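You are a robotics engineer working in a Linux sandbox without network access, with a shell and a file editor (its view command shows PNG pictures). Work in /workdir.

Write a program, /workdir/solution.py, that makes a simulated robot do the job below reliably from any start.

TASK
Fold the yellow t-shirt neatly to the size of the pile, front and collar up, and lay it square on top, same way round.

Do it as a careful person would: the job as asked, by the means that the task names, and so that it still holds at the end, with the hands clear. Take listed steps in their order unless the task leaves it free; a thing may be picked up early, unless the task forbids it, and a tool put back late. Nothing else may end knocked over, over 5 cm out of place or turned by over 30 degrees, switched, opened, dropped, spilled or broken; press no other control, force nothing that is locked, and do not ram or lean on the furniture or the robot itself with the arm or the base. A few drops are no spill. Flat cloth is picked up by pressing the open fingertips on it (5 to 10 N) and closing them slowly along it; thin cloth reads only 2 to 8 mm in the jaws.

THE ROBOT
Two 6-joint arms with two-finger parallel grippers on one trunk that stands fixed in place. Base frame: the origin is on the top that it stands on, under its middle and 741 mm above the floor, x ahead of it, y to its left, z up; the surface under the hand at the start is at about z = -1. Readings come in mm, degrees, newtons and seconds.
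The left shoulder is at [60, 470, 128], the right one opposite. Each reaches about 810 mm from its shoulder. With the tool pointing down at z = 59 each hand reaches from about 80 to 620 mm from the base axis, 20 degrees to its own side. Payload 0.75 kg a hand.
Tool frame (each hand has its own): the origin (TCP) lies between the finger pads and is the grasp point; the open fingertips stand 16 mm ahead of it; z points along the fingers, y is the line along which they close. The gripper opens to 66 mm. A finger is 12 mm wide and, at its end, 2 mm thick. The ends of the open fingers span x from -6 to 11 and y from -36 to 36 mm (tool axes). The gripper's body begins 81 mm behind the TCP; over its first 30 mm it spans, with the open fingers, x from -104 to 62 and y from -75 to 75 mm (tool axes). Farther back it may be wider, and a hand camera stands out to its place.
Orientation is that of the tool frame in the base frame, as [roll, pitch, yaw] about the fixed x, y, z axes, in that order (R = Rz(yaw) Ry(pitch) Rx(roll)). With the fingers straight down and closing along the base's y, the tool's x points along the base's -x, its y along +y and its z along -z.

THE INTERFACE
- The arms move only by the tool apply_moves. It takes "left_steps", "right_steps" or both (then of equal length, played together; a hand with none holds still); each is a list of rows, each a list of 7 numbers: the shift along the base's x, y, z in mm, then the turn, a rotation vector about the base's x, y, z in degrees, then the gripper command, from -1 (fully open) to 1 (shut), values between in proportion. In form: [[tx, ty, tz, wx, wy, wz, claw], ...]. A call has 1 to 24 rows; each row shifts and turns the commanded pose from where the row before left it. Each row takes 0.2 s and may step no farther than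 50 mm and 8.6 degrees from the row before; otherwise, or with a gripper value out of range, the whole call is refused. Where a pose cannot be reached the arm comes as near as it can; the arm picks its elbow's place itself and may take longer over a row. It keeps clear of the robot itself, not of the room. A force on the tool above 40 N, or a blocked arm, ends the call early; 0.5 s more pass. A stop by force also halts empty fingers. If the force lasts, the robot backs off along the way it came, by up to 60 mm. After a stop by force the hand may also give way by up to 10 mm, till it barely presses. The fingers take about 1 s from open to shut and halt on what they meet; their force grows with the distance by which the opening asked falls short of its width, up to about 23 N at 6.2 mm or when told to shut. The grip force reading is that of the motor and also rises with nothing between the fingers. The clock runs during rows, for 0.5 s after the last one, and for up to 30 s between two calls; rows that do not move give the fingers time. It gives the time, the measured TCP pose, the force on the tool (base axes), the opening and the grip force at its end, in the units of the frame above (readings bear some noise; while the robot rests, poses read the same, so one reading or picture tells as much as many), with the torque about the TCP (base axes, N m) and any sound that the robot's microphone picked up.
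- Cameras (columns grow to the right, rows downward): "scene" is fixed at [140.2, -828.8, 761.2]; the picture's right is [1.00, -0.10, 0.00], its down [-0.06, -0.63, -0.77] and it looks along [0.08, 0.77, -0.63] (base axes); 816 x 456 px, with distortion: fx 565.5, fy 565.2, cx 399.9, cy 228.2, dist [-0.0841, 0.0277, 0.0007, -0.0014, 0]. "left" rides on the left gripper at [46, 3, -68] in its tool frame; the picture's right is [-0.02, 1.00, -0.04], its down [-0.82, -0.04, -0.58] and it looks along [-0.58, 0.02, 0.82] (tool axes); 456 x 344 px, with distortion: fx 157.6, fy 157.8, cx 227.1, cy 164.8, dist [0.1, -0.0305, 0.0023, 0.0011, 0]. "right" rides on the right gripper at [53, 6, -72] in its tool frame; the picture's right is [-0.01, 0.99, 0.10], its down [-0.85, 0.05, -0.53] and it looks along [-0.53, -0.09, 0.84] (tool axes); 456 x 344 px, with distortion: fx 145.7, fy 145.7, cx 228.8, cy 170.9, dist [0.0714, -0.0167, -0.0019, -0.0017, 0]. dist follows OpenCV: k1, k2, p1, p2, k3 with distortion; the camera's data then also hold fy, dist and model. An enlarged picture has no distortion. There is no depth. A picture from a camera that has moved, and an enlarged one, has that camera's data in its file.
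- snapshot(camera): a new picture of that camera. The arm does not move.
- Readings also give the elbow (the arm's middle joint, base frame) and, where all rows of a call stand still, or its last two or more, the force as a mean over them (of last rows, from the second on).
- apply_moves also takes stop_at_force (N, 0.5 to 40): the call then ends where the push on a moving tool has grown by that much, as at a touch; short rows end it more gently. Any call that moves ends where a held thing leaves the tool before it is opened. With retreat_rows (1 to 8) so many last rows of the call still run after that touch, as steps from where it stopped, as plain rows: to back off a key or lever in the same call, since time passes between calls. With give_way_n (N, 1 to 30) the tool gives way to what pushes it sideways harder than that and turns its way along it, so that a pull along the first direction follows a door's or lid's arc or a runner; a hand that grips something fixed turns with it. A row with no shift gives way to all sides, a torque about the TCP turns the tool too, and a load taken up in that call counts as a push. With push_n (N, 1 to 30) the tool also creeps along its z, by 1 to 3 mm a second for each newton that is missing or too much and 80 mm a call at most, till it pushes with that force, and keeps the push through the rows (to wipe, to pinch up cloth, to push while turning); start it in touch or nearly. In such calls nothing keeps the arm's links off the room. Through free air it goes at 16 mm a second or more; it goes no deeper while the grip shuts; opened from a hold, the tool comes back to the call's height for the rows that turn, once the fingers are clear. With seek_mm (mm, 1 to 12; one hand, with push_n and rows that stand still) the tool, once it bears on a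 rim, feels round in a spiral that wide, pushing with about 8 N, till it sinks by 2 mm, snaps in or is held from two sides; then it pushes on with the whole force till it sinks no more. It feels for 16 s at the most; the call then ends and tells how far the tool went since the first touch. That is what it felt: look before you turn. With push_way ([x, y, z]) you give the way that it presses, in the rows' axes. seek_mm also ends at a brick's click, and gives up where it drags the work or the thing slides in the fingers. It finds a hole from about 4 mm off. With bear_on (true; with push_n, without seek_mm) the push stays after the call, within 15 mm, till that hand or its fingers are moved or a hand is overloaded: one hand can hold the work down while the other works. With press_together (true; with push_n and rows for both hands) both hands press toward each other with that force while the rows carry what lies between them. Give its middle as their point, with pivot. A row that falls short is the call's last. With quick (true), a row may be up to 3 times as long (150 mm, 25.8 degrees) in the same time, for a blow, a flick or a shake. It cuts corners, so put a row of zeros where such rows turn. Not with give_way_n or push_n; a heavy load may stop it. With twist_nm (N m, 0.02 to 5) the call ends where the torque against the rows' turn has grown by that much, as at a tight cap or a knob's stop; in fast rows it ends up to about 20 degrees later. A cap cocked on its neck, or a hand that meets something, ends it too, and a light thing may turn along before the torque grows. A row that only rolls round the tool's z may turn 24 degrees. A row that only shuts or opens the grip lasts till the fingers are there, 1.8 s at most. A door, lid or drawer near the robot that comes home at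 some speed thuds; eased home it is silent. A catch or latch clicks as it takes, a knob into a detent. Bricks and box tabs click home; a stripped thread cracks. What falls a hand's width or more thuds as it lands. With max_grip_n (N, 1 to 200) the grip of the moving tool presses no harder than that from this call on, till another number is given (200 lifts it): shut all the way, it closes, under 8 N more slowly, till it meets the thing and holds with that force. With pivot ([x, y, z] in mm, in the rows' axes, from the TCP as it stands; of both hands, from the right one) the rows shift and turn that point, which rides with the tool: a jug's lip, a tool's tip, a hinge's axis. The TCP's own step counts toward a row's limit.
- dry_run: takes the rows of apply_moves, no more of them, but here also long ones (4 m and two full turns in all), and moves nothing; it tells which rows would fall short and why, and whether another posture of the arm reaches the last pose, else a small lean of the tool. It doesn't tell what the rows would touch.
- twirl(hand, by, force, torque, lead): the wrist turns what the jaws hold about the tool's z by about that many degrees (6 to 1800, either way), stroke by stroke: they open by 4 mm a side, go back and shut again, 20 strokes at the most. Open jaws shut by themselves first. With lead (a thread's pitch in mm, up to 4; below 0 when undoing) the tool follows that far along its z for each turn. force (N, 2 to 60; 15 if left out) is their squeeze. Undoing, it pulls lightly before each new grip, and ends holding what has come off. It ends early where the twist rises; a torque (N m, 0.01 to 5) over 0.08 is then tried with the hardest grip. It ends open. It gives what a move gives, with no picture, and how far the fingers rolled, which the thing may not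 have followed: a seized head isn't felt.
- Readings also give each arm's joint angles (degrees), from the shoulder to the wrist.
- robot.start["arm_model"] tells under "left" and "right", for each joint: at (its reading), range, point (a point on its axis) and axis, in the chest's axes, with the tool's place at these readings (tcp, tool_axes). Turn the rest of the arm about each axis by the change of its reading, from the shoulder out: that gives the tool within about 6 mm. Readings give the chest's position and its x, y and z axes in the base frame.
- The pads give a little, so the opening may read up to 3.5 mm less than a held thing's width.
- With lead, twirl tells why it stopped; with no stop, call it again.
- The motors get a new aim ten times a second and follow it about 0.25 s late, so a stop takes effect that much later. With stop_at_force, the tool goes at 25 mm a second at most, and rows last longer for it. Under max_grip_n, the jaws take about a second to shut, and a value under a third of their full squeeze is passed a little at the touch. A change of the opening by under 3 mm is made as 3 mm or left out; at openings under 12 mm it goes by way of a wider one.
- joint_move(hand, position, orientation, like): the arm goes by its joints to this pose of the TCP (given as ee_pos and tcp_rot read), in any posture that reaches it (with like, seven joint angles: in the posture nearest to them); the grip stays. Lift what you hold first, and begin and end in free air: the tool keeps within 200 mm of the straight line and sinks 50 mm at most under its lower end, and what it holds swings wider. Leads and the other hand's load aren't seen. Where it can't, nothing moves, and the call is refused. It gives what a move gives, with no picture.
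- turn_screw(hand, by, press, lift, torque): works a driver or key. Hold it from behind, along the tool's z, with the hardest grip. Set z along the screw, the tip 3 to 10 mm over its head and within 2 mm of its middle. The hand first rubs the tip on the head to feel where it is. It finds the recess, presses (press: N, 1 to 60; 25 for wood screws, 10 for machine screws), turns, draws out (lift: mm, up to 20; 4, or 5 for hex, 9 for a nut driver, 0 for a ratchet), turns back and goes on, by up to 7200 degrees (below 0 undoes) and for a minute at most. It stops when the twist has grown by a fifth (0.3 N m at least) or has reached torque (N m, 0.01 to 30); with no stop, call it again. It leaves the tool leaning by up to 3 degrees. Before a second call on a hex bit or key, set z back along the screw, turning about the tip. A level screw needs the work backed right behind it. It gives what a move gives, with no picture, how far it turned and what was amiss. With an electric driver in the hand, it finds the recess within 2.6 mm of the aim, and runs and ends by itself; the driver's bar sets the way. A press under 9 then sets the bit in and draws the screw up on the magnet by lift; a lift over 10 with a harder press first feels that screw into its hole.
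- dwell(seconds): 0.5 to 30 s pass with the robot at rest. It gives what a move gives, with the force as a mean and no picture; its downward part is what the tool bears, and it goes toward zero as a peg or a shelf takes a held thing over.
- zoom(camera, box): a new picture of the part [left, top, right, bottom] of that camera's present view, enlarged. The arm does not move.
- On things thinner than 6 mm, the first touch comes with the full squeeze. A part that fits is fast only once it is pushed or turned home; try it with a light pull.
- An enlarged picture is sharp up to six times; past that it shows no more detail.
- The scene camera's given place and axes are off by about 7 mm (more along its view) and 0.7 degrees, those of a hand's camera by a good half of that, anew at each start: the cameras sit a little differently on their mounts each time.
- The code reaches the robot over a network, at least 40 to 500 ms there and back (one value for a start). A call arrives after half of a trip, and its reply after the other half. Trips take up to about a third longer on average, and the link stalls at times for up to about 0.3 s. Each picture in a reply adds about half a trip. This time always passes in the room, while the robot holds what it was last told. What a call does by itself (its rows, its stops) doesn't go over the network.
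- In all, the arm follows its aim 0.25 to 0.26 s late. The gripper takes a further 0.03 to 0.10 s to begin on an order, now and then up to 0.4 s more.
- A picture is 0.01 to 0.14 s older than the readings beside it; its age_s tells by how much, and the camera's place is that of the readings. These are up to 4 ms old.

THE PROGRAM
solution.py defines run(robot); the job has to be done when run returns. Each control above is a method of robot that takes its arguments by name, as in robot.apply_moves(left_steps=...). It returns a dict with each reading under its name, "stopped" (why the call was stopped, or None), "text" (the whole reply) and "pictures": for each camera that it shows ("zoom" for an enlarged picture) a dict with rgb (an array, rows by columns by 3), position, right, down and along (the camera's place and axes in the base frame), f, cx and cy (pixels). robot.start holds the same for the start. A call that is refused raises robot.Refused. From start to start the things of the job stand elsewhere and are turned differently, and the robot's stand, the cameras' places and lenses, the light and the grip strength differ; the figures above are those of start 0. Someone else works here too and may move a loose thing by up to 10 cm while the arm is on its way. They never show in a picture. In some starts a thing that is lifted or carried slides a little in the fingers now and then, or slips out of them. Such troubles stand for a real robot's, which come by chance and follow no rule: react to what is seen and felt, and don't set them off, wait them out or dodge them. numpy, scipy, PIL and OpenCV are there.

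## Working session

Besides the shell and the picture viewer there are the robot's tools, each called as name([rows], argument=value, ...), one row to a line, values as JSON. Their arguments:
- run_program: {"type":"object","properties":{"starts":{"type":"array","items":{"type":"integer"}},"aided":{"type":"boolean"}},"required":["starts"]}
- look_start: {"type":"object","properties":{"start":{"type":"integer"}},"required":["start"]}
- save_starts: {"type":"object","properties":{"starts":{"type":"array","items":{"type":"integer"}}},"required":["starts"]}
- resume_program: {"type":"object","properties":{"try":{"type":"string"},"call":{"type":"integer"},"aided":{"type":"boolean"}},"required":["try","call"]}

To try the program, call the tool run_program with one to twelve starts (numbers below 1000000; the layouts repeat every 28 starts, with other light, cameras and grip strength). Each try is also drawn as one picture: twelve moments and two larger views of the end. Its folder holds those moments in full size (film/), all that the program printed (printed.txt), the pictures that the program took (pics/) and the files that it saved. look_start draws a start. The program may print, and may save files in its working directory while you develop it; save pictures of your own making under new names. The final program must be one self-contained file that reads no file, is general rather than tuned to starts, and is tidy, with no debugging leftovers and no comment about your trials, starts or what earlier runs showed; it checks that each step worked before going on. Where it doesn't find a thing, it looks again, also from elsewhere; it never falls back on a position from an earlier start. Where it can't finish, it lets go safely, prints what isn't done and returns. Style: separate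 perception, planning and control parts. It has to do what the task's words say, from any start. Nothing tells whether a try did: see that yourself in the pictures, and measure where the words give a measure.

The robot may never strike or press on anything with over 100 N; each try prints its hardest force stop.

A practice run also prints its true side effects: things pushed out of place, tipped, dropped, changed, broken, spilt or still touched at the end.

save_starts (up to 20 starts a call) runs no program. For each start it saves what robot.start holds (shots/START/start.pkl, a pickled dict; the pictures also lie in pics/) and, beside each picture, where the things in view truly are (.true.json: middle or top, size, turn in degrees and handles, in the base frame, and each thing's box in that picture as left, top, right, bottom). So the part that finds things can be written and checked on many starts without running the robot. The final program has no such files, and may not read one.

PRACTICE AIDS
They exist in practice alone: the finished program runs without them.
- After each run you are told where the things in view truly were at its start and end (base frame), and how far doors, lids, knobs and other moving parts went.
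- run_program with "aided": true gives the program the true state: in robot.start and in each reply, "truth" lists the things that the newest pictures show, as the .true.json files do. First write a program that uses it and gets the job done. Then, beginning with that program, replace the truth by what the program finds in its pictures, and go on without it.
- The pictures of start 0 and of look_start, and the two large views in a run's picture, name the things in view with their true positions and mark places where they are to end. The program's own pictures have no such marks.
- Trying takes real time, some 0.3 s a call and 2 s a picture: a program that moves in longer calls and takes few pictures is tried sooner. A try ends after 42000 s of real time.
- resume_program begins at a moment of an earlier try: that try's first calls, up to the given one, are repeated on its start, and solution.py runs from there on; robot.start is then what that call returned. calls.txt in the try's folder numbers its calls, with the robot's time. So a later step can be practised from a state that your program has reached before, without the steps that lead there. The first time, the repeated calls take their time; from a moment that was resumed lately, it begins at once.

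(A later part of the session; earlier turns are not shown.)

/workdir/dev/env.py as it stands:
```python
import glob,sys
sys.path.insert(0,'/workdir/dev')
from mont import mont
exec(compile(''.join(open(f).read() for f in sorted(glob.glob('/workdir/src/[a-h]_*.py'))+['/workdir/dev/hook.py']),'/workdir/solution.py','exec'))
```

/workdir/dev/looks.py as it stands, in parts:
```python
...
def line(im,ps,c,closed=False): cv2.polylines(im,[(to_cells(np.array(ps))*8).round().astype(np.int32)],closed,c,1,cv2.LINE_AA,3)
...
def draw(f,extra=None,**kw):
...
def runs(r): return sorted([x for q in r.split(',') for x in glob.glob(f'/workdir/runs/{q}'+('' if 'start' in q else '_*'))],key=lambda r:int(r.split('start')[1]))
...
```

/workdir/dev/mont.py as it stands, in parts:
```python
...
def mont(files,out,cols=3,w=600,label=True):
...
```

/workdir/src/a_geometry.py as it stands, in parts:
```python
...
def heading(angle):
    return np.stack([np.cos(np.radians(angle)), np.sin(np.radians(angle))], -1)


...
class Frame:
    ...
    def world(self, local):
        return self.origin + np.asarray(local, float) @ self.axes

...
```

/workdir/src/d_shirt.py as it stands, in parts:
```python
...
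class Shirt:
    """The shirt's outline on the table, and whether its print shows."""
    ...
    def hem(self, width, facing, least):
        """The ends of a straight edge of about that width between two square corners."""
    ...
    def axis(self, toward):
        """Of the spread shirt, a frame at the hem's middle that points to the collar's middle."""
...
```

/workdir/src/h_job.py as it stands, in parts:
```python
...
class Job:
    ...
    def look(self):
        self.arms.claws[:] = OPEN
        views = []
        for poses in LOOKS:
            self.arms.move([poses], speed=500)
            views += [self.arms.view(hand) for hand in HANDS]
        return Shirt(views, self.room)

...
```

View /workdir/pics/m.png

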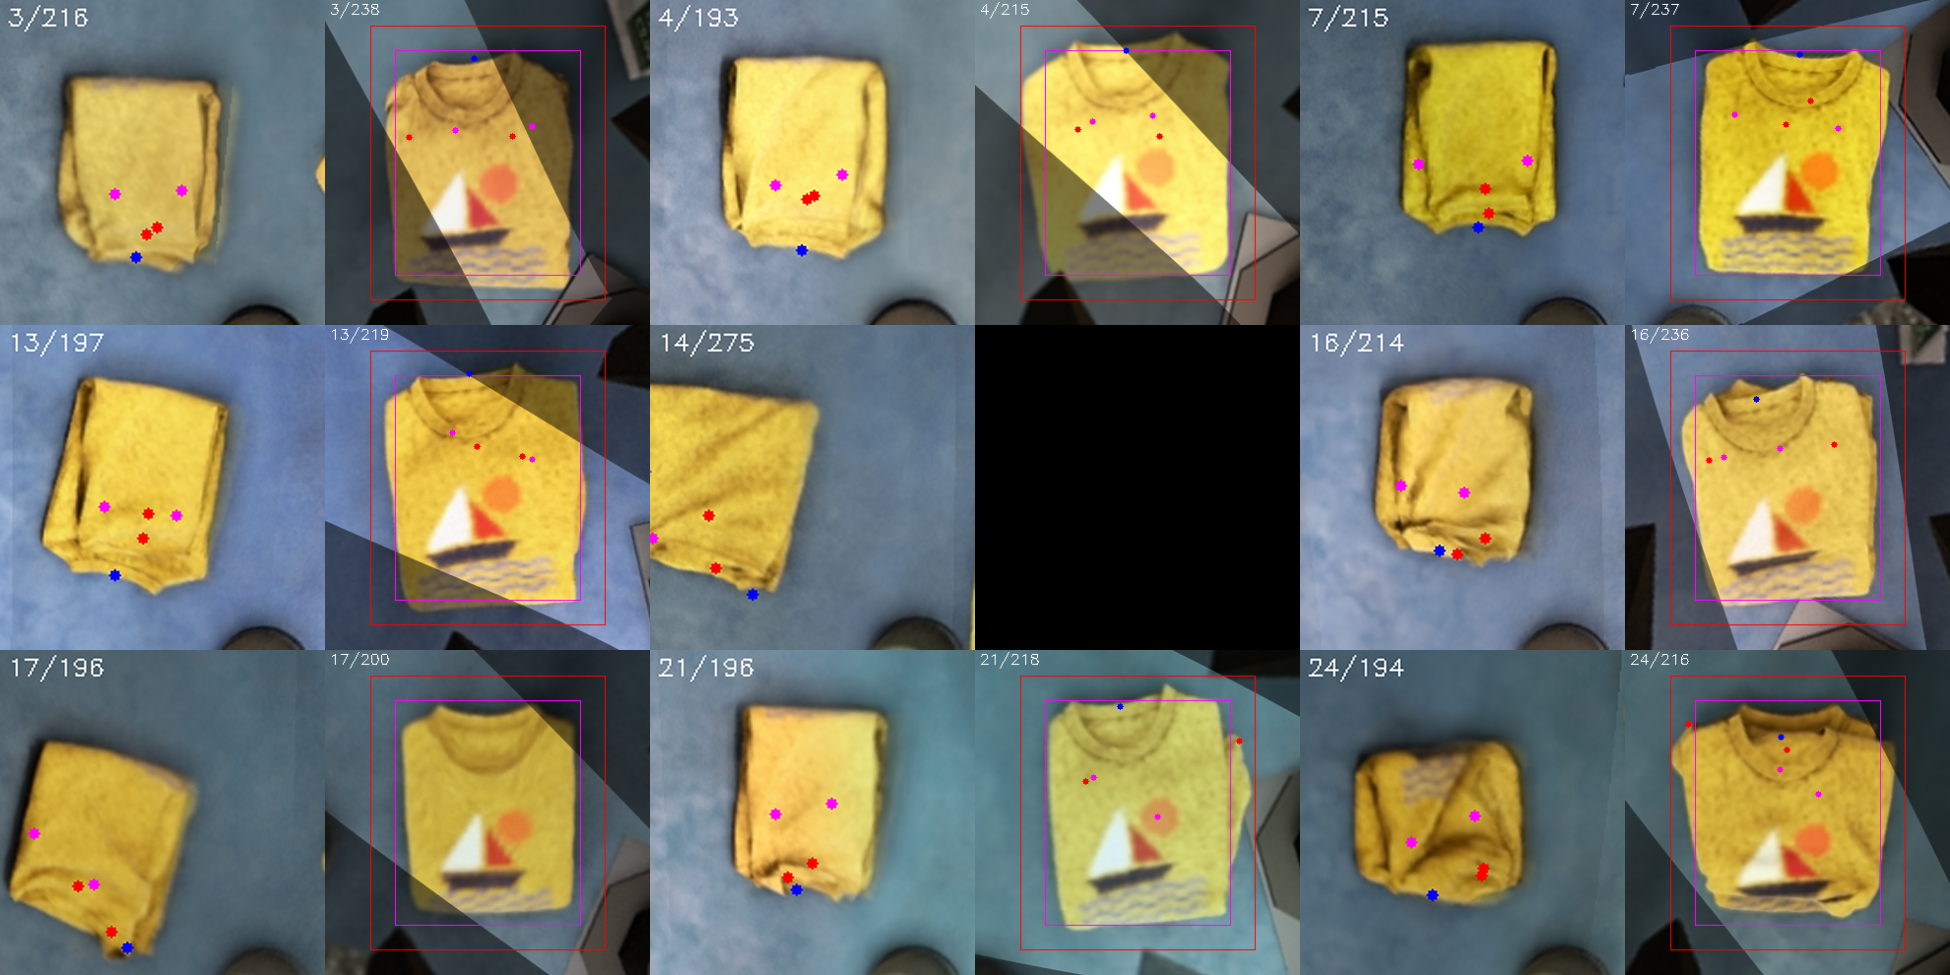

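```bash
cd /workdir/dev; python - <<'E'
from looks import *
def ex(im,d,room):
    s=Shirt(d['views'],room)
    if s.area>120000 and not s.printed and s.hem(316,heading(0),0.7):
        F,l=s.axis(d['state']['place'].along); line(im,F.world([(0,0),(l,0)]),(0,0,0))
ims=[]
for r in runs('019_start2,019_start11,019_start14,019_start16,019_start17,019_start24'):
    ims+=[draw(f,ex) for f in sorted(glob.glob(r+'/*look.pkl'))[1:]]
mont(ims,'/workdir/pics/m.png',9,218)
E
grep "fold_over\|take/pinch/press" ../runs/019_start24/log.txt | tail -12 | cut -c1-150;  grep "take/pinch/press\|carry" ../runs/019_start11/log.txt | tail -6 | cut -c1-150
```

```text
  #183 [107] t252 take/pinch/press 8 r [554  79  21  19  44  70] err [-3.2  7.1 -8.8] F [-4.4, -3.7, 7.6] op 1.8
  #184 [77] t257 fold_over/carry/move 20 l [164 189  20  10   4  70] err [ 3.2 -3.1  5.2] F [0.3, -0.5, 1.7] op 5.2
  #184 [77] t257 fold_over/carry/move 20 r [164  81  20   8  24  64] err [10.3  0.8 -8.1] F [2.8, 2.2, 5.0] op 1.8
  #185 [18] t258 fold_over/trim/move 1 l [162 192  15   9   4  70] err [ 4.1 -3.7  4.7] F [1.0, -1.0, 3.3] op 5.2
  #185 [18] t258 fold_over/trim/move 1 r [155  80  27   8  24  64] err [  6.8   0.1 -14.4] F [2.8, 4.7, 1.3] op 1.8
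  #186 [20] t259 fold_over/trim/move 1 r [157  81  34   8  24  64] err [  4.1  -3.5 -20. ] F [0.5, 1.8, -0.7] op 1.8
  #187 [20] t260 fold_over/smooth_off/grip 1 l [162 192  15   9   4  70] err [ 2.5 -2.8  4. ] F [0.1, 0.4, 0.8] op 16.1
  #187 [20] t260 fold_over/smooth_off/grip 1 r [157  81  34   8  24  64] err [  1.7  -3.7 -19.9] F [-0.2, 0.4, -0.6] op 15.7
  #188 [26] t261 fold_over/smooth_off/move 5 l [132 192  85   8   4  69] err [ 2.3  3.  -4. ] F [0.7, 0.6, -3.2] op 16.1
  #188 [26] t261 fold_over/smooth_off/move 5 r [127  81 104   8  24  64] err [  1.8  -4.  -22.6] F [-0.1, 0.5, -2.2] op 15.7
  #205 [65] t281 take/pinch/press 10 l [278 213  26   1 -40 -88] err [ -1.1  -3.8 -13.5] F [-0.6, -0.4, 8.7] op 5.9
  #205 [65] t281 take/pinch/press 10 r [296  79  28   1   5  91] err [ -3.4   3.7 -22.7] F [0.1, 4.8, 9.6] op 4.2
  #154 [28] t220 take/pinch/press 7 l [236 294   4   0   0   0] err [-0.4 -2.6 -6. ] F [1.9, -0.8, 8.8] op 2.4
  #155 [37] t223 fold_over/carry/move 13 l [229  74   7   0  25   0] err [-0.5  5.2 -1.4] F [-1.2, 5.2, 2.3] op 2.0
  #171 [32] t242 take/pinch/press 7 l [505 -51  12  28 -13 -21] err [  0.6  -0.1 -10.9] F [-2.0, 3.8, 6.7] op 1.5
  #172 [21] t244 fold_over/carry/move 7 l [536  77   7   4 -25 -22] err [-19.4 -47.   23. ] F [-0.7, 0.7, 0.6] op 0.0
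    self.arms.carry(hold.route(taken), hold.moving, speed=150)
  File "solution.py", line 1092, in carry
```

View /workdir/pics/m.png

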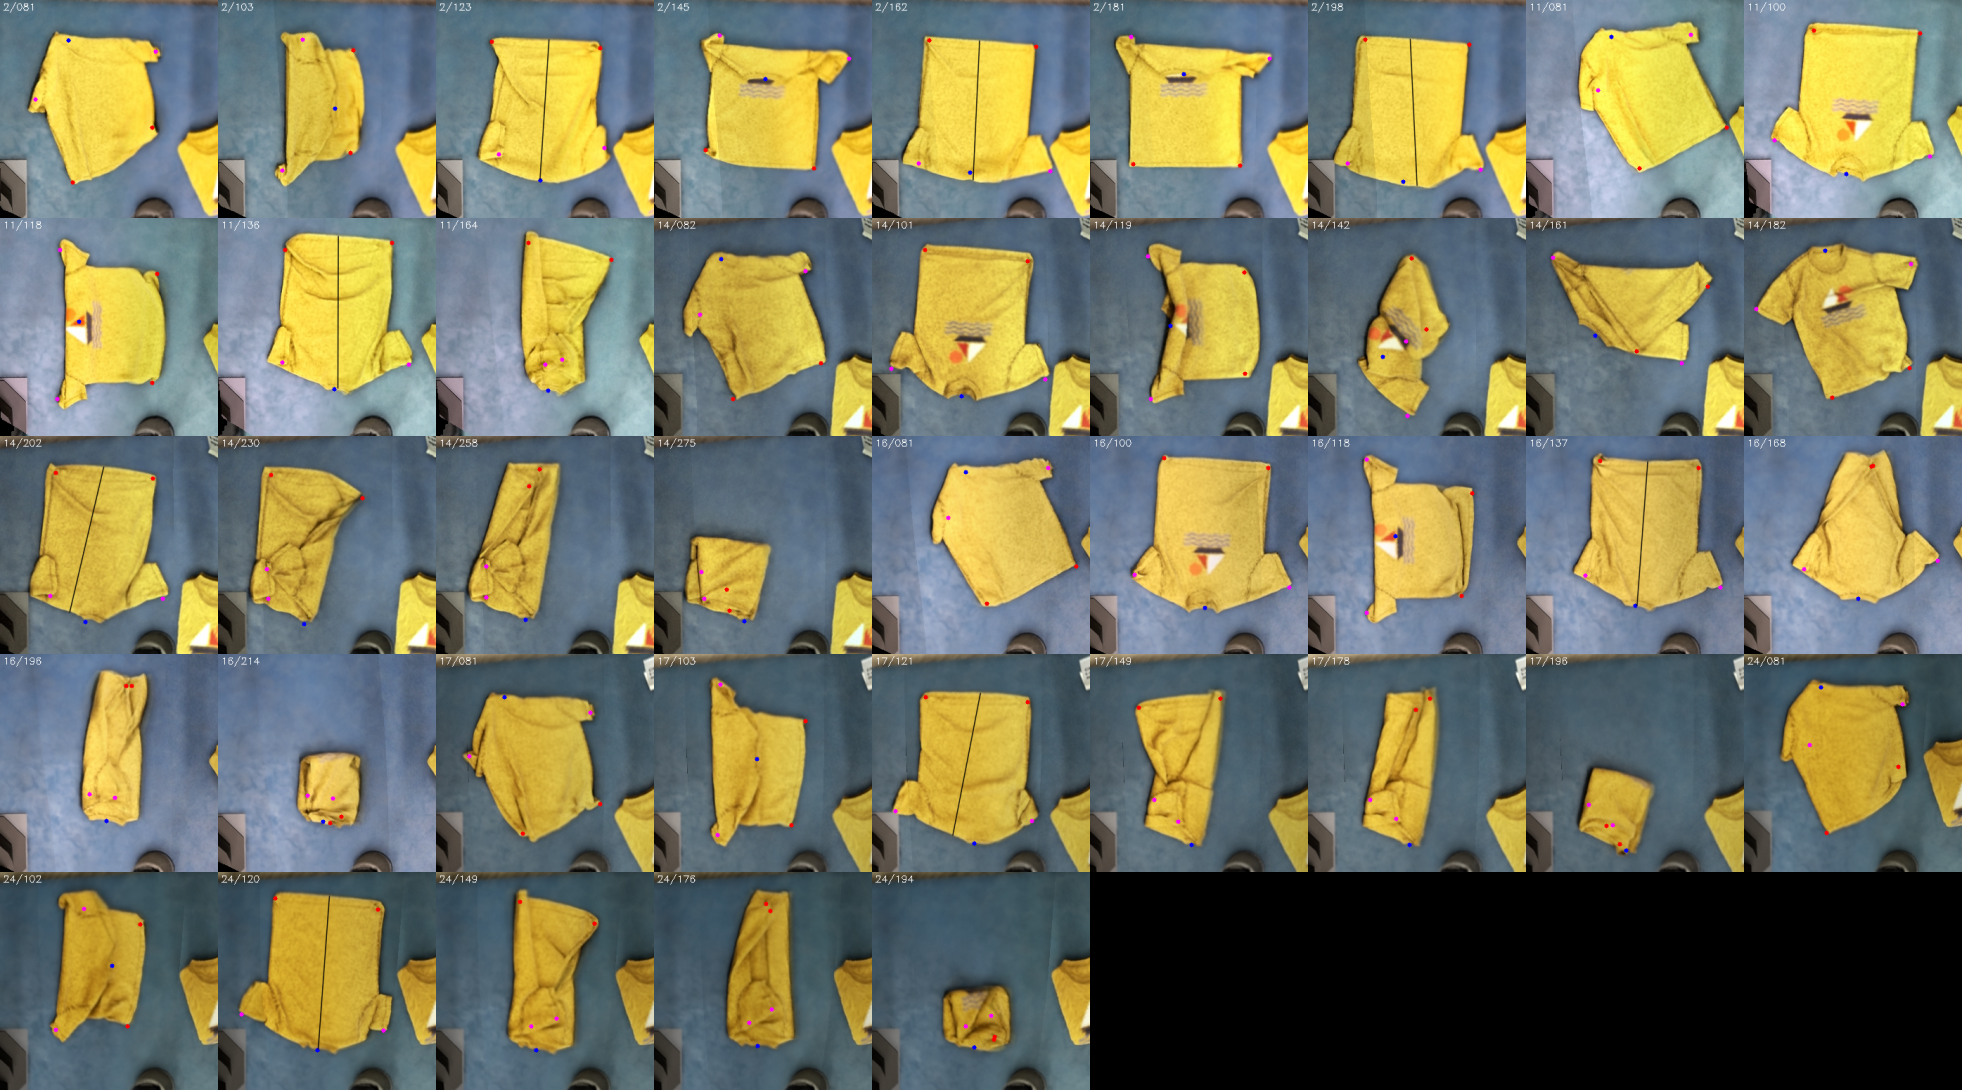

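```bash
cd /workdir; ls; ls src dev; wc -l src/*; cat src/a_geometry.py src/b_cameras.py
```

```text
__pycache__
dev
pics
runs
shots
solution.py
src
start0
dev:
build.sh
cal1.py
cal2.py
cal3.py
e1.py
e2.py
e3.py
e4.py
e5.py
e6.py
e7.py
env.py
fake.py
fin.py
grid.py
hook.py
hov.py
lib0.py
lib1.py
looks.py
main.py
mont.py
resume.txt
show.py
sumr.sh
t_cal.py
t_cov.py
t_fold.py
t_map.py
t_plan.py
t_reach.py
t_room.py
t_stack.py
vis.py
x1.py

src:
a_geometry.py
b_cameras.py
c_room.py
d_shirt.py
e_motion.py
f_plans.py
g_control.py
h_job.py
  134 src/a_geometry.py
  186 src/b_cameras.py
  146 src/c_room.py
  159 src/d_shirt.py
  119 src/e_motion.py
  216 src/f_plans.py
  151 src/g_control.py
  176 src/h_job.py
 1287 total
"""Spreads a crumpled t-shirt, folds it to the size of the pile and lays it on top.

Lengths are in mm, angles in degrees, places in the base frame.  A hand's *pose* is six numbers:
the fingertips' place, the lean of the fingers from straight down (a vector in the table's plane)
and the yaw (the heading of the tool's -x side; the jaws close across it).
"""
from dataclasses import dataclass
from itertools import combinations

import cv2
import numpy as np
from scipy import ndimage
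from scipy.optimize import least_squares
from scipy.spatial.transform import Rotation

HANDS = ("left", "right")
BOTH = np.array([True, True])
UP = np.array([0.0, 0.0, 1.0])


class Setback(Exception):
    """A step could not be planned or did not work; the job may go on after a new look."""


# ======================================================================================
# Geometry and the arms' kinematics
# ======================================================================================

SHOULDER = {"left": np.array([60.0, 470.0, 128.0]), "right": np.array([60.0, -470.0, 128.0])}
SHOULDERS = np.array([SHOULDER[hand][:2] for hand in HANDS])
UPPER_ARM, FOREARM, WRIST_TO_TIP, TCP_TO_TIP = 305.9, 300.0, 216.0, 16.0


def norm(v):
    return np.linalg.norm(v, axis=-1)


def unit(v):
    return v / np.maximum(norm(v), 1e-9)[..., None]


def dot(a, b):
    return (a * b).sum(-1)


def heading(angle):
    return np.stack([np.cos(np.radians(angle)), np.sin(np.radians(angle))], -1)


def bearing(v):
    return np.degrees(np.arctan2(v[..., 1], v[..., 0]))


def leftward(v):
    return np.stack([-v[..., 1], v[..., 0]], -1)


def wrap(angle, period=360):
    return (angle + period / 2) % period - period / 2


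def rotation(vector):
    return Rotation.from_rotvec(vector, degrees=True).as_matrix()


def outward(hand, place):
    """The bearing of a place from a hand's shoulder."""
    return bearing(place[..., :2] - SHOULDER[hand][:2])


@dataclass
class Frame:
    """A frame in the table's plane, with coordinates (along, to the left)."""
    origin: np.ndarray
    along: np.ndarray

    @property
    def axes(self):
        return np.array([self.along, leftward(self.along)])

    def world(self, local):
        return self.origin + np.asarray(local, float) @ self.axes

    def local(self, world):
        return (np.asarray(world)[..., :2] - self.origin) @ self.axes.T


def tool_axes(pose):
    """The tool's axes, as columns, for any array of poses."""
    tilt, side = np.radians(norm(pose[..., 3:5])), np.arctan2(pose[..., 4], pose[..., 3])
    roll = np.radians(pose[..., 5]) - side
    ct, st, cs, ss = np.cos(tilt), np.sin(tilt), np.cos(side), np.sin(side)
    cr, sr = np.cos(roll), np.sin(roll)
    x = -np.stack([cr * ct * cs - sr * ss, cr * ct * ss + sr * cs, cr * st], -1)
    z = np.stack([st * cs, st * ss, -ct], -1)
    return np.stack([x, np.cross(z, x), z], -1)


def pose_from(hand, tip, axes):
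    lean = unit(axes[:2, 2]) * np.degrees(np.arccos(np.clip(-axes[2, 2], -1, 1)))
    upright = rotation([-lean[1], lean[0], 0]) @ axes
    radial = outward(hand, tip)
    return np.r_[tip, lean, radial + wrap(bearing(-upright[:, 0]) - radial)]


def arm_links(hand, tip, axes):
    """Elbow, wrist and the normal of the arm's plane."""
    wrist = tip - WRIST_TO_TIP * axes[..., 2]
    line = wrist - SHOULDER[hand]
    span = np.clip(norm(line), 50, UPPER_ARM + FOREARM - 1)[..., None]
    normal = unit(np.cross(UP, line))
    ahead = (UPPER_ARM ** 2 + span ** 2 - FOREARM ** 2) / (2 * span)
    rise = np.sqrt(UPPER_ARM ** 2 - ahead ** 2) * np.cross(unit(line), normal)
    return SHOULDER[hand] + ahead * unit(line) + rise, wrist, normal


def turn_joints(hand, tip, axes, angles):
    """Where the tool gets to when each of the six joints turns on by a small angle."""
    elbow, wrist, normal = arm_links(hand, tip, axes)
    forearm = unit(wrist - elbow)
    joints = [(SHOULDER[hand], UP), (SHOULDER[hand], normal), (elbow, normal), (wrist, forearm),
              (wrist, unit(np.cross(forearm, axes[:, 2]))), (wrist, axes[:, 2])]
    turns = rotation([axis * angle for (_, axis), angle in zip(joints, angles)])
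    for (point, _), turn in zip(joints[::-1], turns[::-1]):
        tip, axes = point + turn @ (tip - point), turn @ axes
    return tip, axes


def read_tool(reading, hand):
    """The fingertips' place and the tool's axes as the motors tell them."""
    axes = Rotation.from_euler("xyz", reading[hand + "_tcp_rot"], degrees=True).as_matrix()
    return np.array(reading[hand + "_ee_pos"]) + TCP_TO_TIP * axes[:, 2], axes


# ======================================================================================
# Perception: cameras and their calibration
# ======================================================================================

CELL = 2.0
MAP_ORIGIN = np.array([-140.0, -620.0])
MAP = MAP_ORIGIN + CELL * np.moveaxis(np.mgrid[:470, :620], 0, -1)


def to_cells(points):
    """Places on the table as (column, row) of the map."""
    return ((np.asarray(points) - MAP_ORIGIN) / CELL)[..., ::-1]


def from_cells(cells):
    return MAP_ORIGIN + CELL * np.asarray(cells, float)[..., ::-1]


def sample(grid, points):
    """The values of a map at places on the table."""
    cells = np.moveaxis(to_cells(points)[..., ::-1], -1, 0)
    return ndimage.map_coordinates(grid.astype(np.float32), cells, order=1, mode="nearest")


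class View:
    """A picture with its camera's pose, at first as it was read."""

    def __init__(self, camera, picture):
        self.camera, self.rgb = camera, np.ascontiguousarray(picture["rgb"], np.uint8)
        self.place = self.read_place = np.array(picture["position"], float)
        axes = np.array([picture["right"], picture["down"], picture["along"]], float).T
        self.axes = self.read_axes = Rotation.from_matrix(axes).as_matrix()
        self.focal = np.array([picture["f"], picture.get("fy", picture["f"])])
        self.centre = np.array([picture["cx"], picture["cy"]])
        self.lens = picture.get("dist", [0] * 5)
        self.clear = np.ones(self.rgb.shape[:2], np.uint8)

    def distort(self, xy):
        k1, k2, p1, p2, k3 = self.lens
        x, y = xy[..., 0], xy[..., 1]
        r2 = np.minimum(x * x + y * y, 3.0)
        gain = 1 + r2 * (k1 + r2 * (k2 + r2 * k3))
        return np.stack([x * gain + 2 * p1 * x * y + p2 * (r2 + 2 * x * x),
                         y * gain + 2 * p2 * x * y + p1 * (r2 + 2 * y * y)], -1)

    def rays(self, pixels):
        """Directions of pixels in the camera's own axes."""
        seen = xy = (pixels - self.centre) / self.focal
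        for _ in range(10):
            xy = xy + seen - self.distort(xy)
        return unit(np.c_[xy, np.ones(len(xy))])

    def from_above(self, height):
        """The picture laid on the map at a height, and where it shows anything."""
        local = (np.dstack([MAP, np.full(MAP.shape[:2], height)]) - self.place) @ self.axes
        xy = local[..., :2] / np.maximum(local[..., 2:], 1e-3)
        pixels = self.centre + self.focal * self.distort(xy)
        pixels = np.where(norm(xy)[..., None] < 1.7, pixels, -9).astype(np.float32)
        seen = cv2.remap(self.clear * np.uint8(255), pixels, None, cv2.INTER_LINEAR) == 255
        return cv2.remap(self.rgb, pixels, None, cv2.INTER_CUBIC, None, cv2.BORDER_REPLICATE), seen


def find_features(view):
    """Rays and descriptors of features in the picture as it is, and as seen from above."""
    sift, found = cv2.SIFT_create(900, contrastThreshold=0.012), []
    for flat, (rgb, clear) in enumerate([(view.rgb, view.clear), view.from_above(0.0)]):
        mask = cv2.erode(clear.astype(np.uint8), np.ones((13, 13)))
        points, marks = sift.detectAndCompute(cv2.cvtColor(rgb, cv2.COLOR_RGB2GRAY), mask)
        if len(points) < 12:
            found.append(None)
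            continue
        spots = np.array([point.pt for point in points]) - 0.25
        rays = view.rays(spots) if not flat else unit(
            (np.c_[from_cells(spots), np.zeros(len(spots))] - view.place) @ view.axes)
        found.append((rays, np.sqrt(marks / marks.sum(1, keepdims=True))))
    return found


def match_views(views):
    """For each match of a feature, its two views' numbers and its two rays."""
    features, matcher = [find_features(view) for view in views], cv2.BFMatcher()
    numbers, rays = [], []
    for i, j in combinations(range(len(views)), 2):
        pair = np.array([
            (a[0][best.queryIdx], b[0][best.trainIdx])
            for a, b in zip(features[i], features[j]) if a and b
            for best, second in matcher.knnMatch(a[1], b[1], k=2)
            if best.distance < 0.75 * second.distance])
        if len(pair) < 14 or norm(views[i].place - views[j].place) < 40:
            continue
        flat = pair[..., :2] / pair[..., 2:]
        _, good = cv2.findEssentialMat(flat[:, 0].copy(), flat[:, 1].copy(), np.eye(3),
                                       cv2.RANSAC, 0.99, 0.008, 200)
        if good is not None and good.sum() >= 12:
            rays += list(pair[good.ravel() > 0])
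            numbers += [(i, j)] * int(good.sum())
    if len(rays) < 200:
        raise Setback("the pictures have too little in common to calibrate the arms")
    return np.array(numbers), np.array(rays)


class Calibration:
    """The zero errors of the joints and the errors of the cameras' mounts.

    Each camera has twelve numbers: its turn and its shift on its mount, and six joint offsets.
    """
    SPREAD = {"scene": np.r_[[0.5] * 3, [5.0] * 3, [0.0] * 6],
              **{hand: np.r_[[0.3] * 3, [2.5] * 3, 0.6, 0.5, 0.5, 3.5, 2.5, 2.5] for hand in HANDS}}
    PLAY = 0.15

    def __init__(self, start):
        self.errors = {camera: np.zeros(12) for camera in self.SPREAD}
        self.mounts, self.clear = {}, {}
        for hand in HANDS:
            view, (tip, axes) = View(hand, start["pictures"][hand]), read_tool(start, hand)
            self.mounts[hand] = axes.T @ (view.place - tip), axes.T @ view.axes

    def offsets(self, hand):
        return self.errors[hand][6:]

    def camera_pose(self, view, errors):
        place, axes = view.read_place, view.read_axes
        if view.camera in HANDS:
            shift, turn = self.mounts[view.camera]
            tool = axes @ turn.T
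            tip, tool = turn_joints(view.camera, place - tool @ shift, tool, errors[6:])
            place, axes = tip + tool @ shift, tool @ turn
        return place + axes @ errors[3:6], axes @ rotation(errors[:3])

    def correct(self, view):
        view.place, view.axes = self.camera_pose(view, self.errors[view.camera])
        view.clear = self.clear.get(view.camera, view.clear)
        return view

    def mask_fingers(self, views):
        """The open fingers are what is dark in nearly all pictures of a hand's camera."""
        for hand in HANDS:
            light = np.percentile([v.rgb.max(2) for v in views if v.camera == hand], 80, axis=0)
            dark = light < 0.7 * np.percentile(light[:len(light) // 3], 15)
            dark = ndimage.binary_opening(dark, iterations=2)
            low = np.arange(len(dark))[:, None] > 0.8 * len(dark)
            fingers = ndimage.binary_fill_holes(ndimage.binary_propagation(dark & low, mask=dark))
            self.clear[hand] = 1 - cv2.dilate(fingers.astype(np.uint8), np.ones((13, 13)))

    def sensitivity(self, views):
        """How each view's turn and place change with the unknowns, each in units of its spread."""
        cameras = list(self.SPREAD)
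        slopes = np.zeros((len(views), 6, 36 + 3 * len(views)))
        for i, view in enumerate(views):
            errors = self.errors[view.camera]
            place, axes = self.camera_pose(view, errors)
            for k, step in enumerate(np.diag(self.SPREAD[view.camera]) / 100):
                moved, turned = self.camera_pose(view, errors + step)
                change = np.r_[Rotation.from_matrix(turned @ axes.T).as_rotvec(), moved - place]
                slopes[i, :, 12 * cameras.index(view.camera) + k] = 100 * change
            slopes[i, :3, 36 + 3 * i:39 + 3 * i] = np.radians(self.PLAY) * np.eye(3)
        return slopes.reshape(6 * len(views), -1)

    def fit(self, views):
        """Finds the errors under which matched rays meet; gives the points where they do."""
        self.mask_fingers(views)
        numbers, rays = match_views([self.correct(view) for view in views])
        unknowns, each = np.zeros(36 + 3 * len(views)), np.arange(len(rays))
        for tolerance in np.radians([4, 3, 2, 1.5, 1, 0.7, 0.5, 0.3, 0.2, 0.2] + [0.15] * 8):
            for k, camera in enumerate(self.SPREAD):
                self.errors[camera] = unknowns[12 * k:12 * k + 12] * self.SPREAD[camera]
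            for view, play in zip(views, unknowns[36:].reshape(-1, 3)):
                view.axes = rotation(self.PLAY * play) @ self.correct(view).axes
            places = np.array([view.place for view in views])[numbers]
            a, b = np.einsum("mkij,mkj->kmi", np.array([v.axes for v in views])[numbers], rays)
            base = places[:, 1] - places[:, 0]
            scale = np.hypot(norm(np.cross(base, a)), norm(np.cross(base, b)))
            normal = np.cross(a, b)
            miss = dot(base, normal) / scale
            slopes = np.zeros((len(rays), len(views), 6))
            slopes[each, numbers[:, 0]] = np.c_[np.cross(a, np.cross(b, base)), -normal]
            slopes[each, numbers[:, 1]] = np.c_[np.cross(b, np.cross(base, a)), normal]
            slopes = slopes.reshape(len(rays), -1) / scale[:, None] @ self.sensitivity(views)
            weighted = slopes.T * 0.5 / (tolerance ** 2 + miss ** 2)
            unknowns -= np.linalg.solve(weighted @ slopes + np.eye(len(unknowns)),
                                        weighted @ miss + unknowns)
        depth = dot(np.cross(base, b), normal) / dot(normal, normal)
        good = (abs(miss) < 2 * tolerance) & (norm(normal) > 0.2) & (depth > 0)
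        return (places[:, 0] + depth[:, None] * a)[good]
```

```bash
cd /workdir; cat src/c_room.py src/d_shirt.py
```

```text
# ======================================================================================
# Perception: the table, the wall and the pile
# ======================================================================================

def yellowness(rgb):
    """Well above zero on the cloth, about zero on what is grey, below zero on the table."""
    rgb = rgb.astype(np.float32)
    return (rgb[..., :2].min(-1) - rgb[..., 2]) / (rgb.max(-1) + 25)


def yellow_maps(views, height):
    """Each view's yellowness on the map, NaN where it sees nothing."""
    above = [view.from_above(height) for view in views]
    return np.array([np.where(seen, cv2.GaussianBlur(yellowness(rgb), (0, 0), 1), np.nan)
                     for rgb, seen in above])


def cloth_mask(yellow):
    warm = yellow[yellow > 0.12]
    mask = yellow > (max(0.45 * np.median(warm), 0.1) if warm.size else 1)
    return ndimage.binary_opening(ndimage.binary_fill_holes(mask), iterations=2)


def blobs(mask, least):
    """The connected parts of a mask of at least that area, the largest first."""
    labels, _ = ndimage.label(mask)
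    areas = np.bincount(labels.ravel())[1:] * CELL ** 2
    return [labels == k + 1 for k in np.argsort(-areas) if areas[k] >= least]


def outline_of(mask):
    """The edge of a blob, counterclockwise, with a point every CELL."""
    contours, _ = cv2.findContours(mask.astype(np.uint8), cv2.RETR_EXTERNAL, cv2.CHAIN_APPROX_NONE)
    points = from_cells(max(contours, key=len)[:, 0])
    points = ndimage.gaussian_filter1d(points, 1.2, axis=0, mode="wrap")
    points = np.r_[points, points[:1]]
    run_length = np.r_[0, np.cumsum(norm(np.diff(points, axis=0)))]
    steps = np.arange(0, run_length[-1], CELL)
    return np.stack([np.interp(steps, run_length, values) for values in points.T], -1)


def signed_distance(mask):
    """Distance from a mask's edge, positive inside."""
    return CELL * (ndimage.distance_transform_edt(mask) - ndimage.distance_transform_edt(~mask))


@dataclass
class Block:
    """A rectangle on the table with a height; of a folded shirt, the frame points to the collar."""
    frame: Frame
    size: np.ndarray
    top: float

    def gap(self, points):
        """Distance outside the rectangle, seen from above."""
        beyond = abs(self.frame.local(points)) - self.size / 2
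        return norm(np.maximum(beyond, 0)) + np.minimum(beyond.max(-1), 0)


def fit_block(mask, top, toward):
    """The rectangle round a blob, squared with its edges and pointing nearest to a direction."""
    edge = outline_of(mask)
    chords = bearing(np.roll(edge, -15, 0) - np.roll(edge, 15, 0))
    angle = bearing(heading(4 * chords).sum(0)) / 4
    angle = bearing(toward) + wrap(angle - bearing(toward), 90)
    sides = wrap(chords - angle, 180)
    frame = Frame(np.zeros(2), heading(angle + np.median(sides[abs(sides) < 20])))
    low, high = np.percentile(frame.local(edge), [1, 99], axis=0)
    return Block(Frame(frame.world((low + high) / 2), frame.along), high - low + CELL, top)


@dataclass
class Room:
    table: float = 0.0
    wall: Frame = None          # on the table's far edge, pointing into the wall
    bare: np.ndarray = None     # where the table was seen bare
    things: np.ndarray = None   # points of other things that stand on the table
    pile: Block = None

    def before_wall(self):
        return self.wall.local(MAP)[..., 0] < -10


def find_wall(bare):
    """The straight far edge of the bare table."""
    columns = np.flatnonzero((bare.sum(0) > 60) & (abs(MAP[0, :, 1]) < 480))
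    x, y = MAP[len(bare) - 1 - bare[::-1, columns].argmax(0), columns].T
    start, slope = least_squares(lambda p: p[0] + p[1] * y - x, [np.median(x), 0], loss="soft_l1").x
    return Frame(np.array([start, 0.0]), unit(np.array([1.0, -slope])))


def carve(views, height):
    """The yellowness that most views agree on, so that what stands up casts no shadow."""
    maps = np.sort(yellow_maps(views, height), axis=0)
    return np.take_along_axis(maps, np.isfinite(maps).sum(0)[None] // 4, 0)[0]


def map_room(views, points):
    """The table, what stands on it and a first estimate of the pile, from many views."""
    yellow = carve(views, 0.0)
    cold = np.nanmedian(yellow[norm(MAP - [330, 0]) < 350])
    tables = blobs(ndimage.binary_opening(yellow < 0.5 * cold, iterations=2), 1e5)
    if not tables:
        raise Setback("the table was not found")
    room = Room(wall=find_wall(tables[0]), bare=tables[0])
    inside = room.before_wall() & (abs(MAP[..., 1]) < 520) & (MAP[..., 0] > -70)
    cloth = ndimage.binary_closing(cloth_mask(np.where(inside, yellow, -1)), iterations=8)
    on_cloth = signed_distance(ndimage.binary_fill_holes(cloth))

    # The pile is the stretch of cloth whose points lie most nearly at one height.
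    points = points[(sample(on_cloth, points[:, :2]) > 0) & (abs(points[:, 2] - 85) < 70)]
    if len(points) < 30:
        raise Setback("the pile was not found")
    seeds = points[::len(points) // 400 + 1]
    near = norm(seeds[:, None, :2] - points[:, :2]) < 110
    even = near & (abs(seeds[:, None, 2] - points[:, 2]) < 6)
    flat = points[even[(even.sum(1) / (near.sum(1) + 30)).argmax()]]
    top, middle = np.median(flat[:, 2]), flat[:, :2].mean(0)
    tops = cloth_mask(np.where(inside & (norm(MAP - middle) < 220), carve(views, top), -1))
    tops = blobs(ndimage.binary_opening(tops, iterations=5), 1e4)
    if not tops:
        raise Setback("the pile was not found")
    room.pile = fit_block(min(tops, key=lambda blob: norm(MAP[blob].mean(0) - middle)), top, heading(0))

    others = inside & (room.wall.local(MAP)[..., 0] < -20) & (MAP[..., 0] > 200) & ~room.bare
    others = ndimage.binary_opening(others & (on_cloth < -30) & (room.pile.gap(MAP) > 30), iterations=4)
    room.things = MAP[::12, ::12][others[::12, ::12]]
    return room


def measure_pile(views, room):
    """The pile's top, from pictures taken above it.  Its print lies away from its collar."""
    maps = yellow_maps(views, room.pile.top - 6)
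    yellow = np.nansum(maps, 0) / np.maximum(np.isfinite(maps).sum(0), 1)
    near = room.before_wall() & (room.pile.gap(MAP) < 130)
    found = blobs(ndimage.binary_opening(cloth_mask(np.where(near, yellow, -1)), iterations=3), 1e4)
    if not found:
        raise Setback("the pile was not found")
    mask = max(found, key=lambda blob: (room.pile.gap(MAP[blob]) < 0).sum())
    mask = ndimage.binary_fill_holes(signed_distance(signed_distance(mask) > -30) > 29)
    marked = (yellow < 0.5 * np.median(yellow[mask])) & (signed_distance(mask) > 10)
    if marked.sum() < 50:
        raise Setback("the print on the pile was not found")
    return fit_block(mask, room.pile.top, MAP[mask].mean(0) - MAP[marked].mean(0))


# ======================================================================================
# Perception: the shirt
# ======================================================================================

@dataclass
class Corner:
    index: int
    place: np.ndarray
    inward: np.ndarray
    sharpness: float


class Shirt:
    """The shirt's outline on the table, and whether its print shows."""

    def __init__(self, views, room):
        maps = yellow_maps(views, room.table + 3)
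        for view, yellow in zip(views, maps):
            share = (room.pile.top - room.table) / (view.place[2] - room.table)
            for part in (share, share / 2):
                yellow[room.pile.gap(MAP + part * (view.place[:2] - MAP)) < 12] = np.nan
        inside = room.before_wall() & (room.pile.gap(MAP) > 16) & (MAP[..., 0] > -70)
        inside &= (norm(MAP) > 45) & (abs(MAP[..., 1]) < 540)
        yellow = np.where(inside, np.fmin.reduce(maps), -1)
        found = blobs(cloth_mask(yellow), 1.2e4)
        if not found:
            raise Setback("the shirt was not found")
        self.mask = found[0]
        self.edge, self.depth = outline_of(self.mask), signed_distance(self.mask)
        self.centre, self.area = MAP[self.mask].mean(0), self.mask.sum() * CELL ** 2
        plain = np.nanmedian(yellow[self.mask])
        self.printed = (yellow[self.depth > 12] < 0.45 * plain).sum() * CELL ** 2 > 500
        self.corners = self.find_corners()

    def shift_seen(self, view, place, height):
        """How far from its place on the map a close view shows a stretch of the edge."""
        yellow = np.nan_to_num(yellow_maps([view], height)[0])
        cloth = (yellow > 0.2).astype(float) - (yellow < -0.12)
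        near = norm(MAP - place) < 55
        shifts = np.mgrid[-24:25, -24:25].reshape(2, -1).T
        seen = sample(cloth, MAP[near] + shifts[:, None])
        match = seen @ np.clip(self.depth[near] / 3, -1, 1) / (abs(seen).sum(1) + 1)
        best = (match - 2e-4 * dot(shifts, shifts)).argmax()
        if match[best] < 0.6:
            raise Setback("the shirt is not where it was seen")
        return shifts[best]

    def corner_at(self, index, reach=14):
        before, place, after = self.edge[(index + np.array([-reach, 0, reach])) % len(self.edge)]
        return Corner(index, place, leftward(unit(after - before)),
                      wrap(bearing(after - place) - bearing(place - before)))

    def find_corners(self):
        corners = [self.corner_at(i) for i in range(len(self.edge))]
        peaks = ndimage.maximum_filter1d([c.sharpness for c in corners], 25, mode="wrap")
        return [c for c, peak in zip(corners, peaks) if c.sharpness >= max(peak, 28)]

    def corner_near(self, place):
        return min(self.corners, key=lambda c: norm(c.place - place) - 0.3 * c.sharpness)

    def corner_far(self, place):
        return max(self.corners, key=lambda c: norm(c.place - place) + 0.2 * c.sharpness)

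    def stretch(self, first, last):
        """The edge from one index on to another."""
        return self.edge[(first + np.arange((last - first) % len(self.edge) + 1)) % len(self.edge)]

    def tips(self):
        """The two pointed ends that lie farthest apart."""
        return max(combinations(self.corners, 2), key=lambda pair: norm(pair[0].place - pair[1].place)
                   + 0.5 * (pair[0].sharpness + pair[1].sharpness))

    def free_ends(self, held):
        """The two outer corners of the end that trailed when the shirt was laid out."""
        across = unit(held[0] - held[1])
        frame = Frame(held.mean(0), leftward(across) * np.sign(leftward(across) @ (self.centre - held[0])))
        length = frame.local(self.edge)[:, 0].max()
        far = [c for c in self.corners if frame.local(c.place)[0] > 0.5 * length] or self.corners
        return [max(far, key=lambda c: frame.local(c.place) @ heading(angle) + 0.2 * c.sharpness)
                for angle in (55, -55)]

    def sleeves(self, held):
        """Both sleeves' ends, after the shirt was laid out by two places of which one is a sleeve.

        The other sleeve shows by the notch of its armpit.
        """
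        hull = np.sort(cv2.convexHull(self.edge.astype(np.float32), returnPoints=False).ravel())
        notches = []
        for first, last in zip(hull, np.roll(hull, -1)):
            part = self.stretch(first, last)
            depth = Frame(part[0], unit(part[-1] - part[0])).local(part)[:, 1].max()
            ends = [self.corner_near(end) for end in part[[0, -1]]]
            ends = [end for end in ends if norm(held - end.place).min() > 110]
            if depth > 15 and len(ends) == 2:
                cuff = min(ends, key=lambda end: norm(held - end.place).min())
                notches.append((depth, cuff))
        if not notches:
            return None
        cuff = max(notches, key=lambda notch: notch[0])[1]
        other = held[norm(held - cuff.place).argmax()]
        return cuff, self.corner_near(other + 20 * unit(other - self.centre))

    def hem(self, width, facing, least):
        """The ends of a straight edge of about that width between two square corners."""
        best, best_score = None, least
        for a in self.corners:
            for b in self.corners:
                length = norm(b.place - a.place)
                if not 0.72 * width < length < 1.15 * width:
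                    continue
                frame = Frame(a.place, unit(b.place - a.place))
                bow = abs(frame.local(self.stretch(a.index, b.index))[:, 1]).max()
                grid = np.stack(np.meshgrid([-35, 20, length - 20, length + 35], np.arange(20, 140, 10)), -1)
                cover = sample(self.mask, frame.world(grid)).mean(0) @ [-0.5, 0.5, 0.5, -0.5]
                score = (cover - bow / 150 - abs(length / width - 1)
                         - 0.5 * (1 + leftward(frame.along) @ facing))
                if score > best_score:
                    best, best_score = (a, b), score
        return best

    def axis(self, toward):
        """Of the spread shirt, a frame at the hem's middle that points to the collar's middle."""
        frame = Frame(self.centre, toward)
        for _ in range(2):
            along, across = frame.local(self.edge).T
            sides = across[abs(along - along.min() - 90) < 60]
            middle = (np.median(sides[sides > sides.mean()]) + np.median(sides[sides < sides.mean()])) / 2
            hem = np.median(along[(abs(across - middle) < 70) & (along < along.mean())])
            steps = np.arange(-140, 141, 2)
            top = np.where(abs(across - steps[:, None]) < 2, along, hem).max(1)

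            def top_at(offset):
                return np.interp(offset, steps, top)

            # The collar's two points stand out over the neck between them and the shoulders beside them.
            neck, half = np.mgrid[-45:46, 40:56].reshape(2, -1)
            points = top_at(neck - half) + top_at(neck + half)
            best = (points - top_at(neck) - (top_at(neck - half - 20) + top_at(neck + half + 20)) / 2).argmax()
            ends = frame.world([(hem, middle), (points[best] / 2, neck[best])])
            frame = Frame(ends[0], unit(ends[1] - ends[0]))
        return frame, norm(ends[1] - ends[0])

    def extreme(self, direction, part=slice(None)):
        """The place on the edge, or on a part of it, that lies farthest in a direction."""
        return self.edge[part][(self.edge[part] @ direction).argmax()]

    def edge_at(self, frame, axis, value, side):
        """The outermost place on one side at which one of a frame's coordinates has a value."""
        local = frame.local(self.edge)
        return self.edge[(side * local[:, 1 - axis] - 20 * abs(local[:, axis] - value)).argmax()]

    def side_grip(self, frame, length, part, side):
        """Where to take a side edge: just below the sleeve's tip, or just above the hem."""
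        upper = frame.local(self.edge)[:, 0] > length / 2
        slant, step, half = {"sleeve": (0.45, -16, upper), "hem": (-1, 13, ~upper)}[part]
        tip = self.extreme([slant, side] @ frame.axes, half)
        return self.edge_at(frame, 0, frame.local(tip)[0] + step, side)
```

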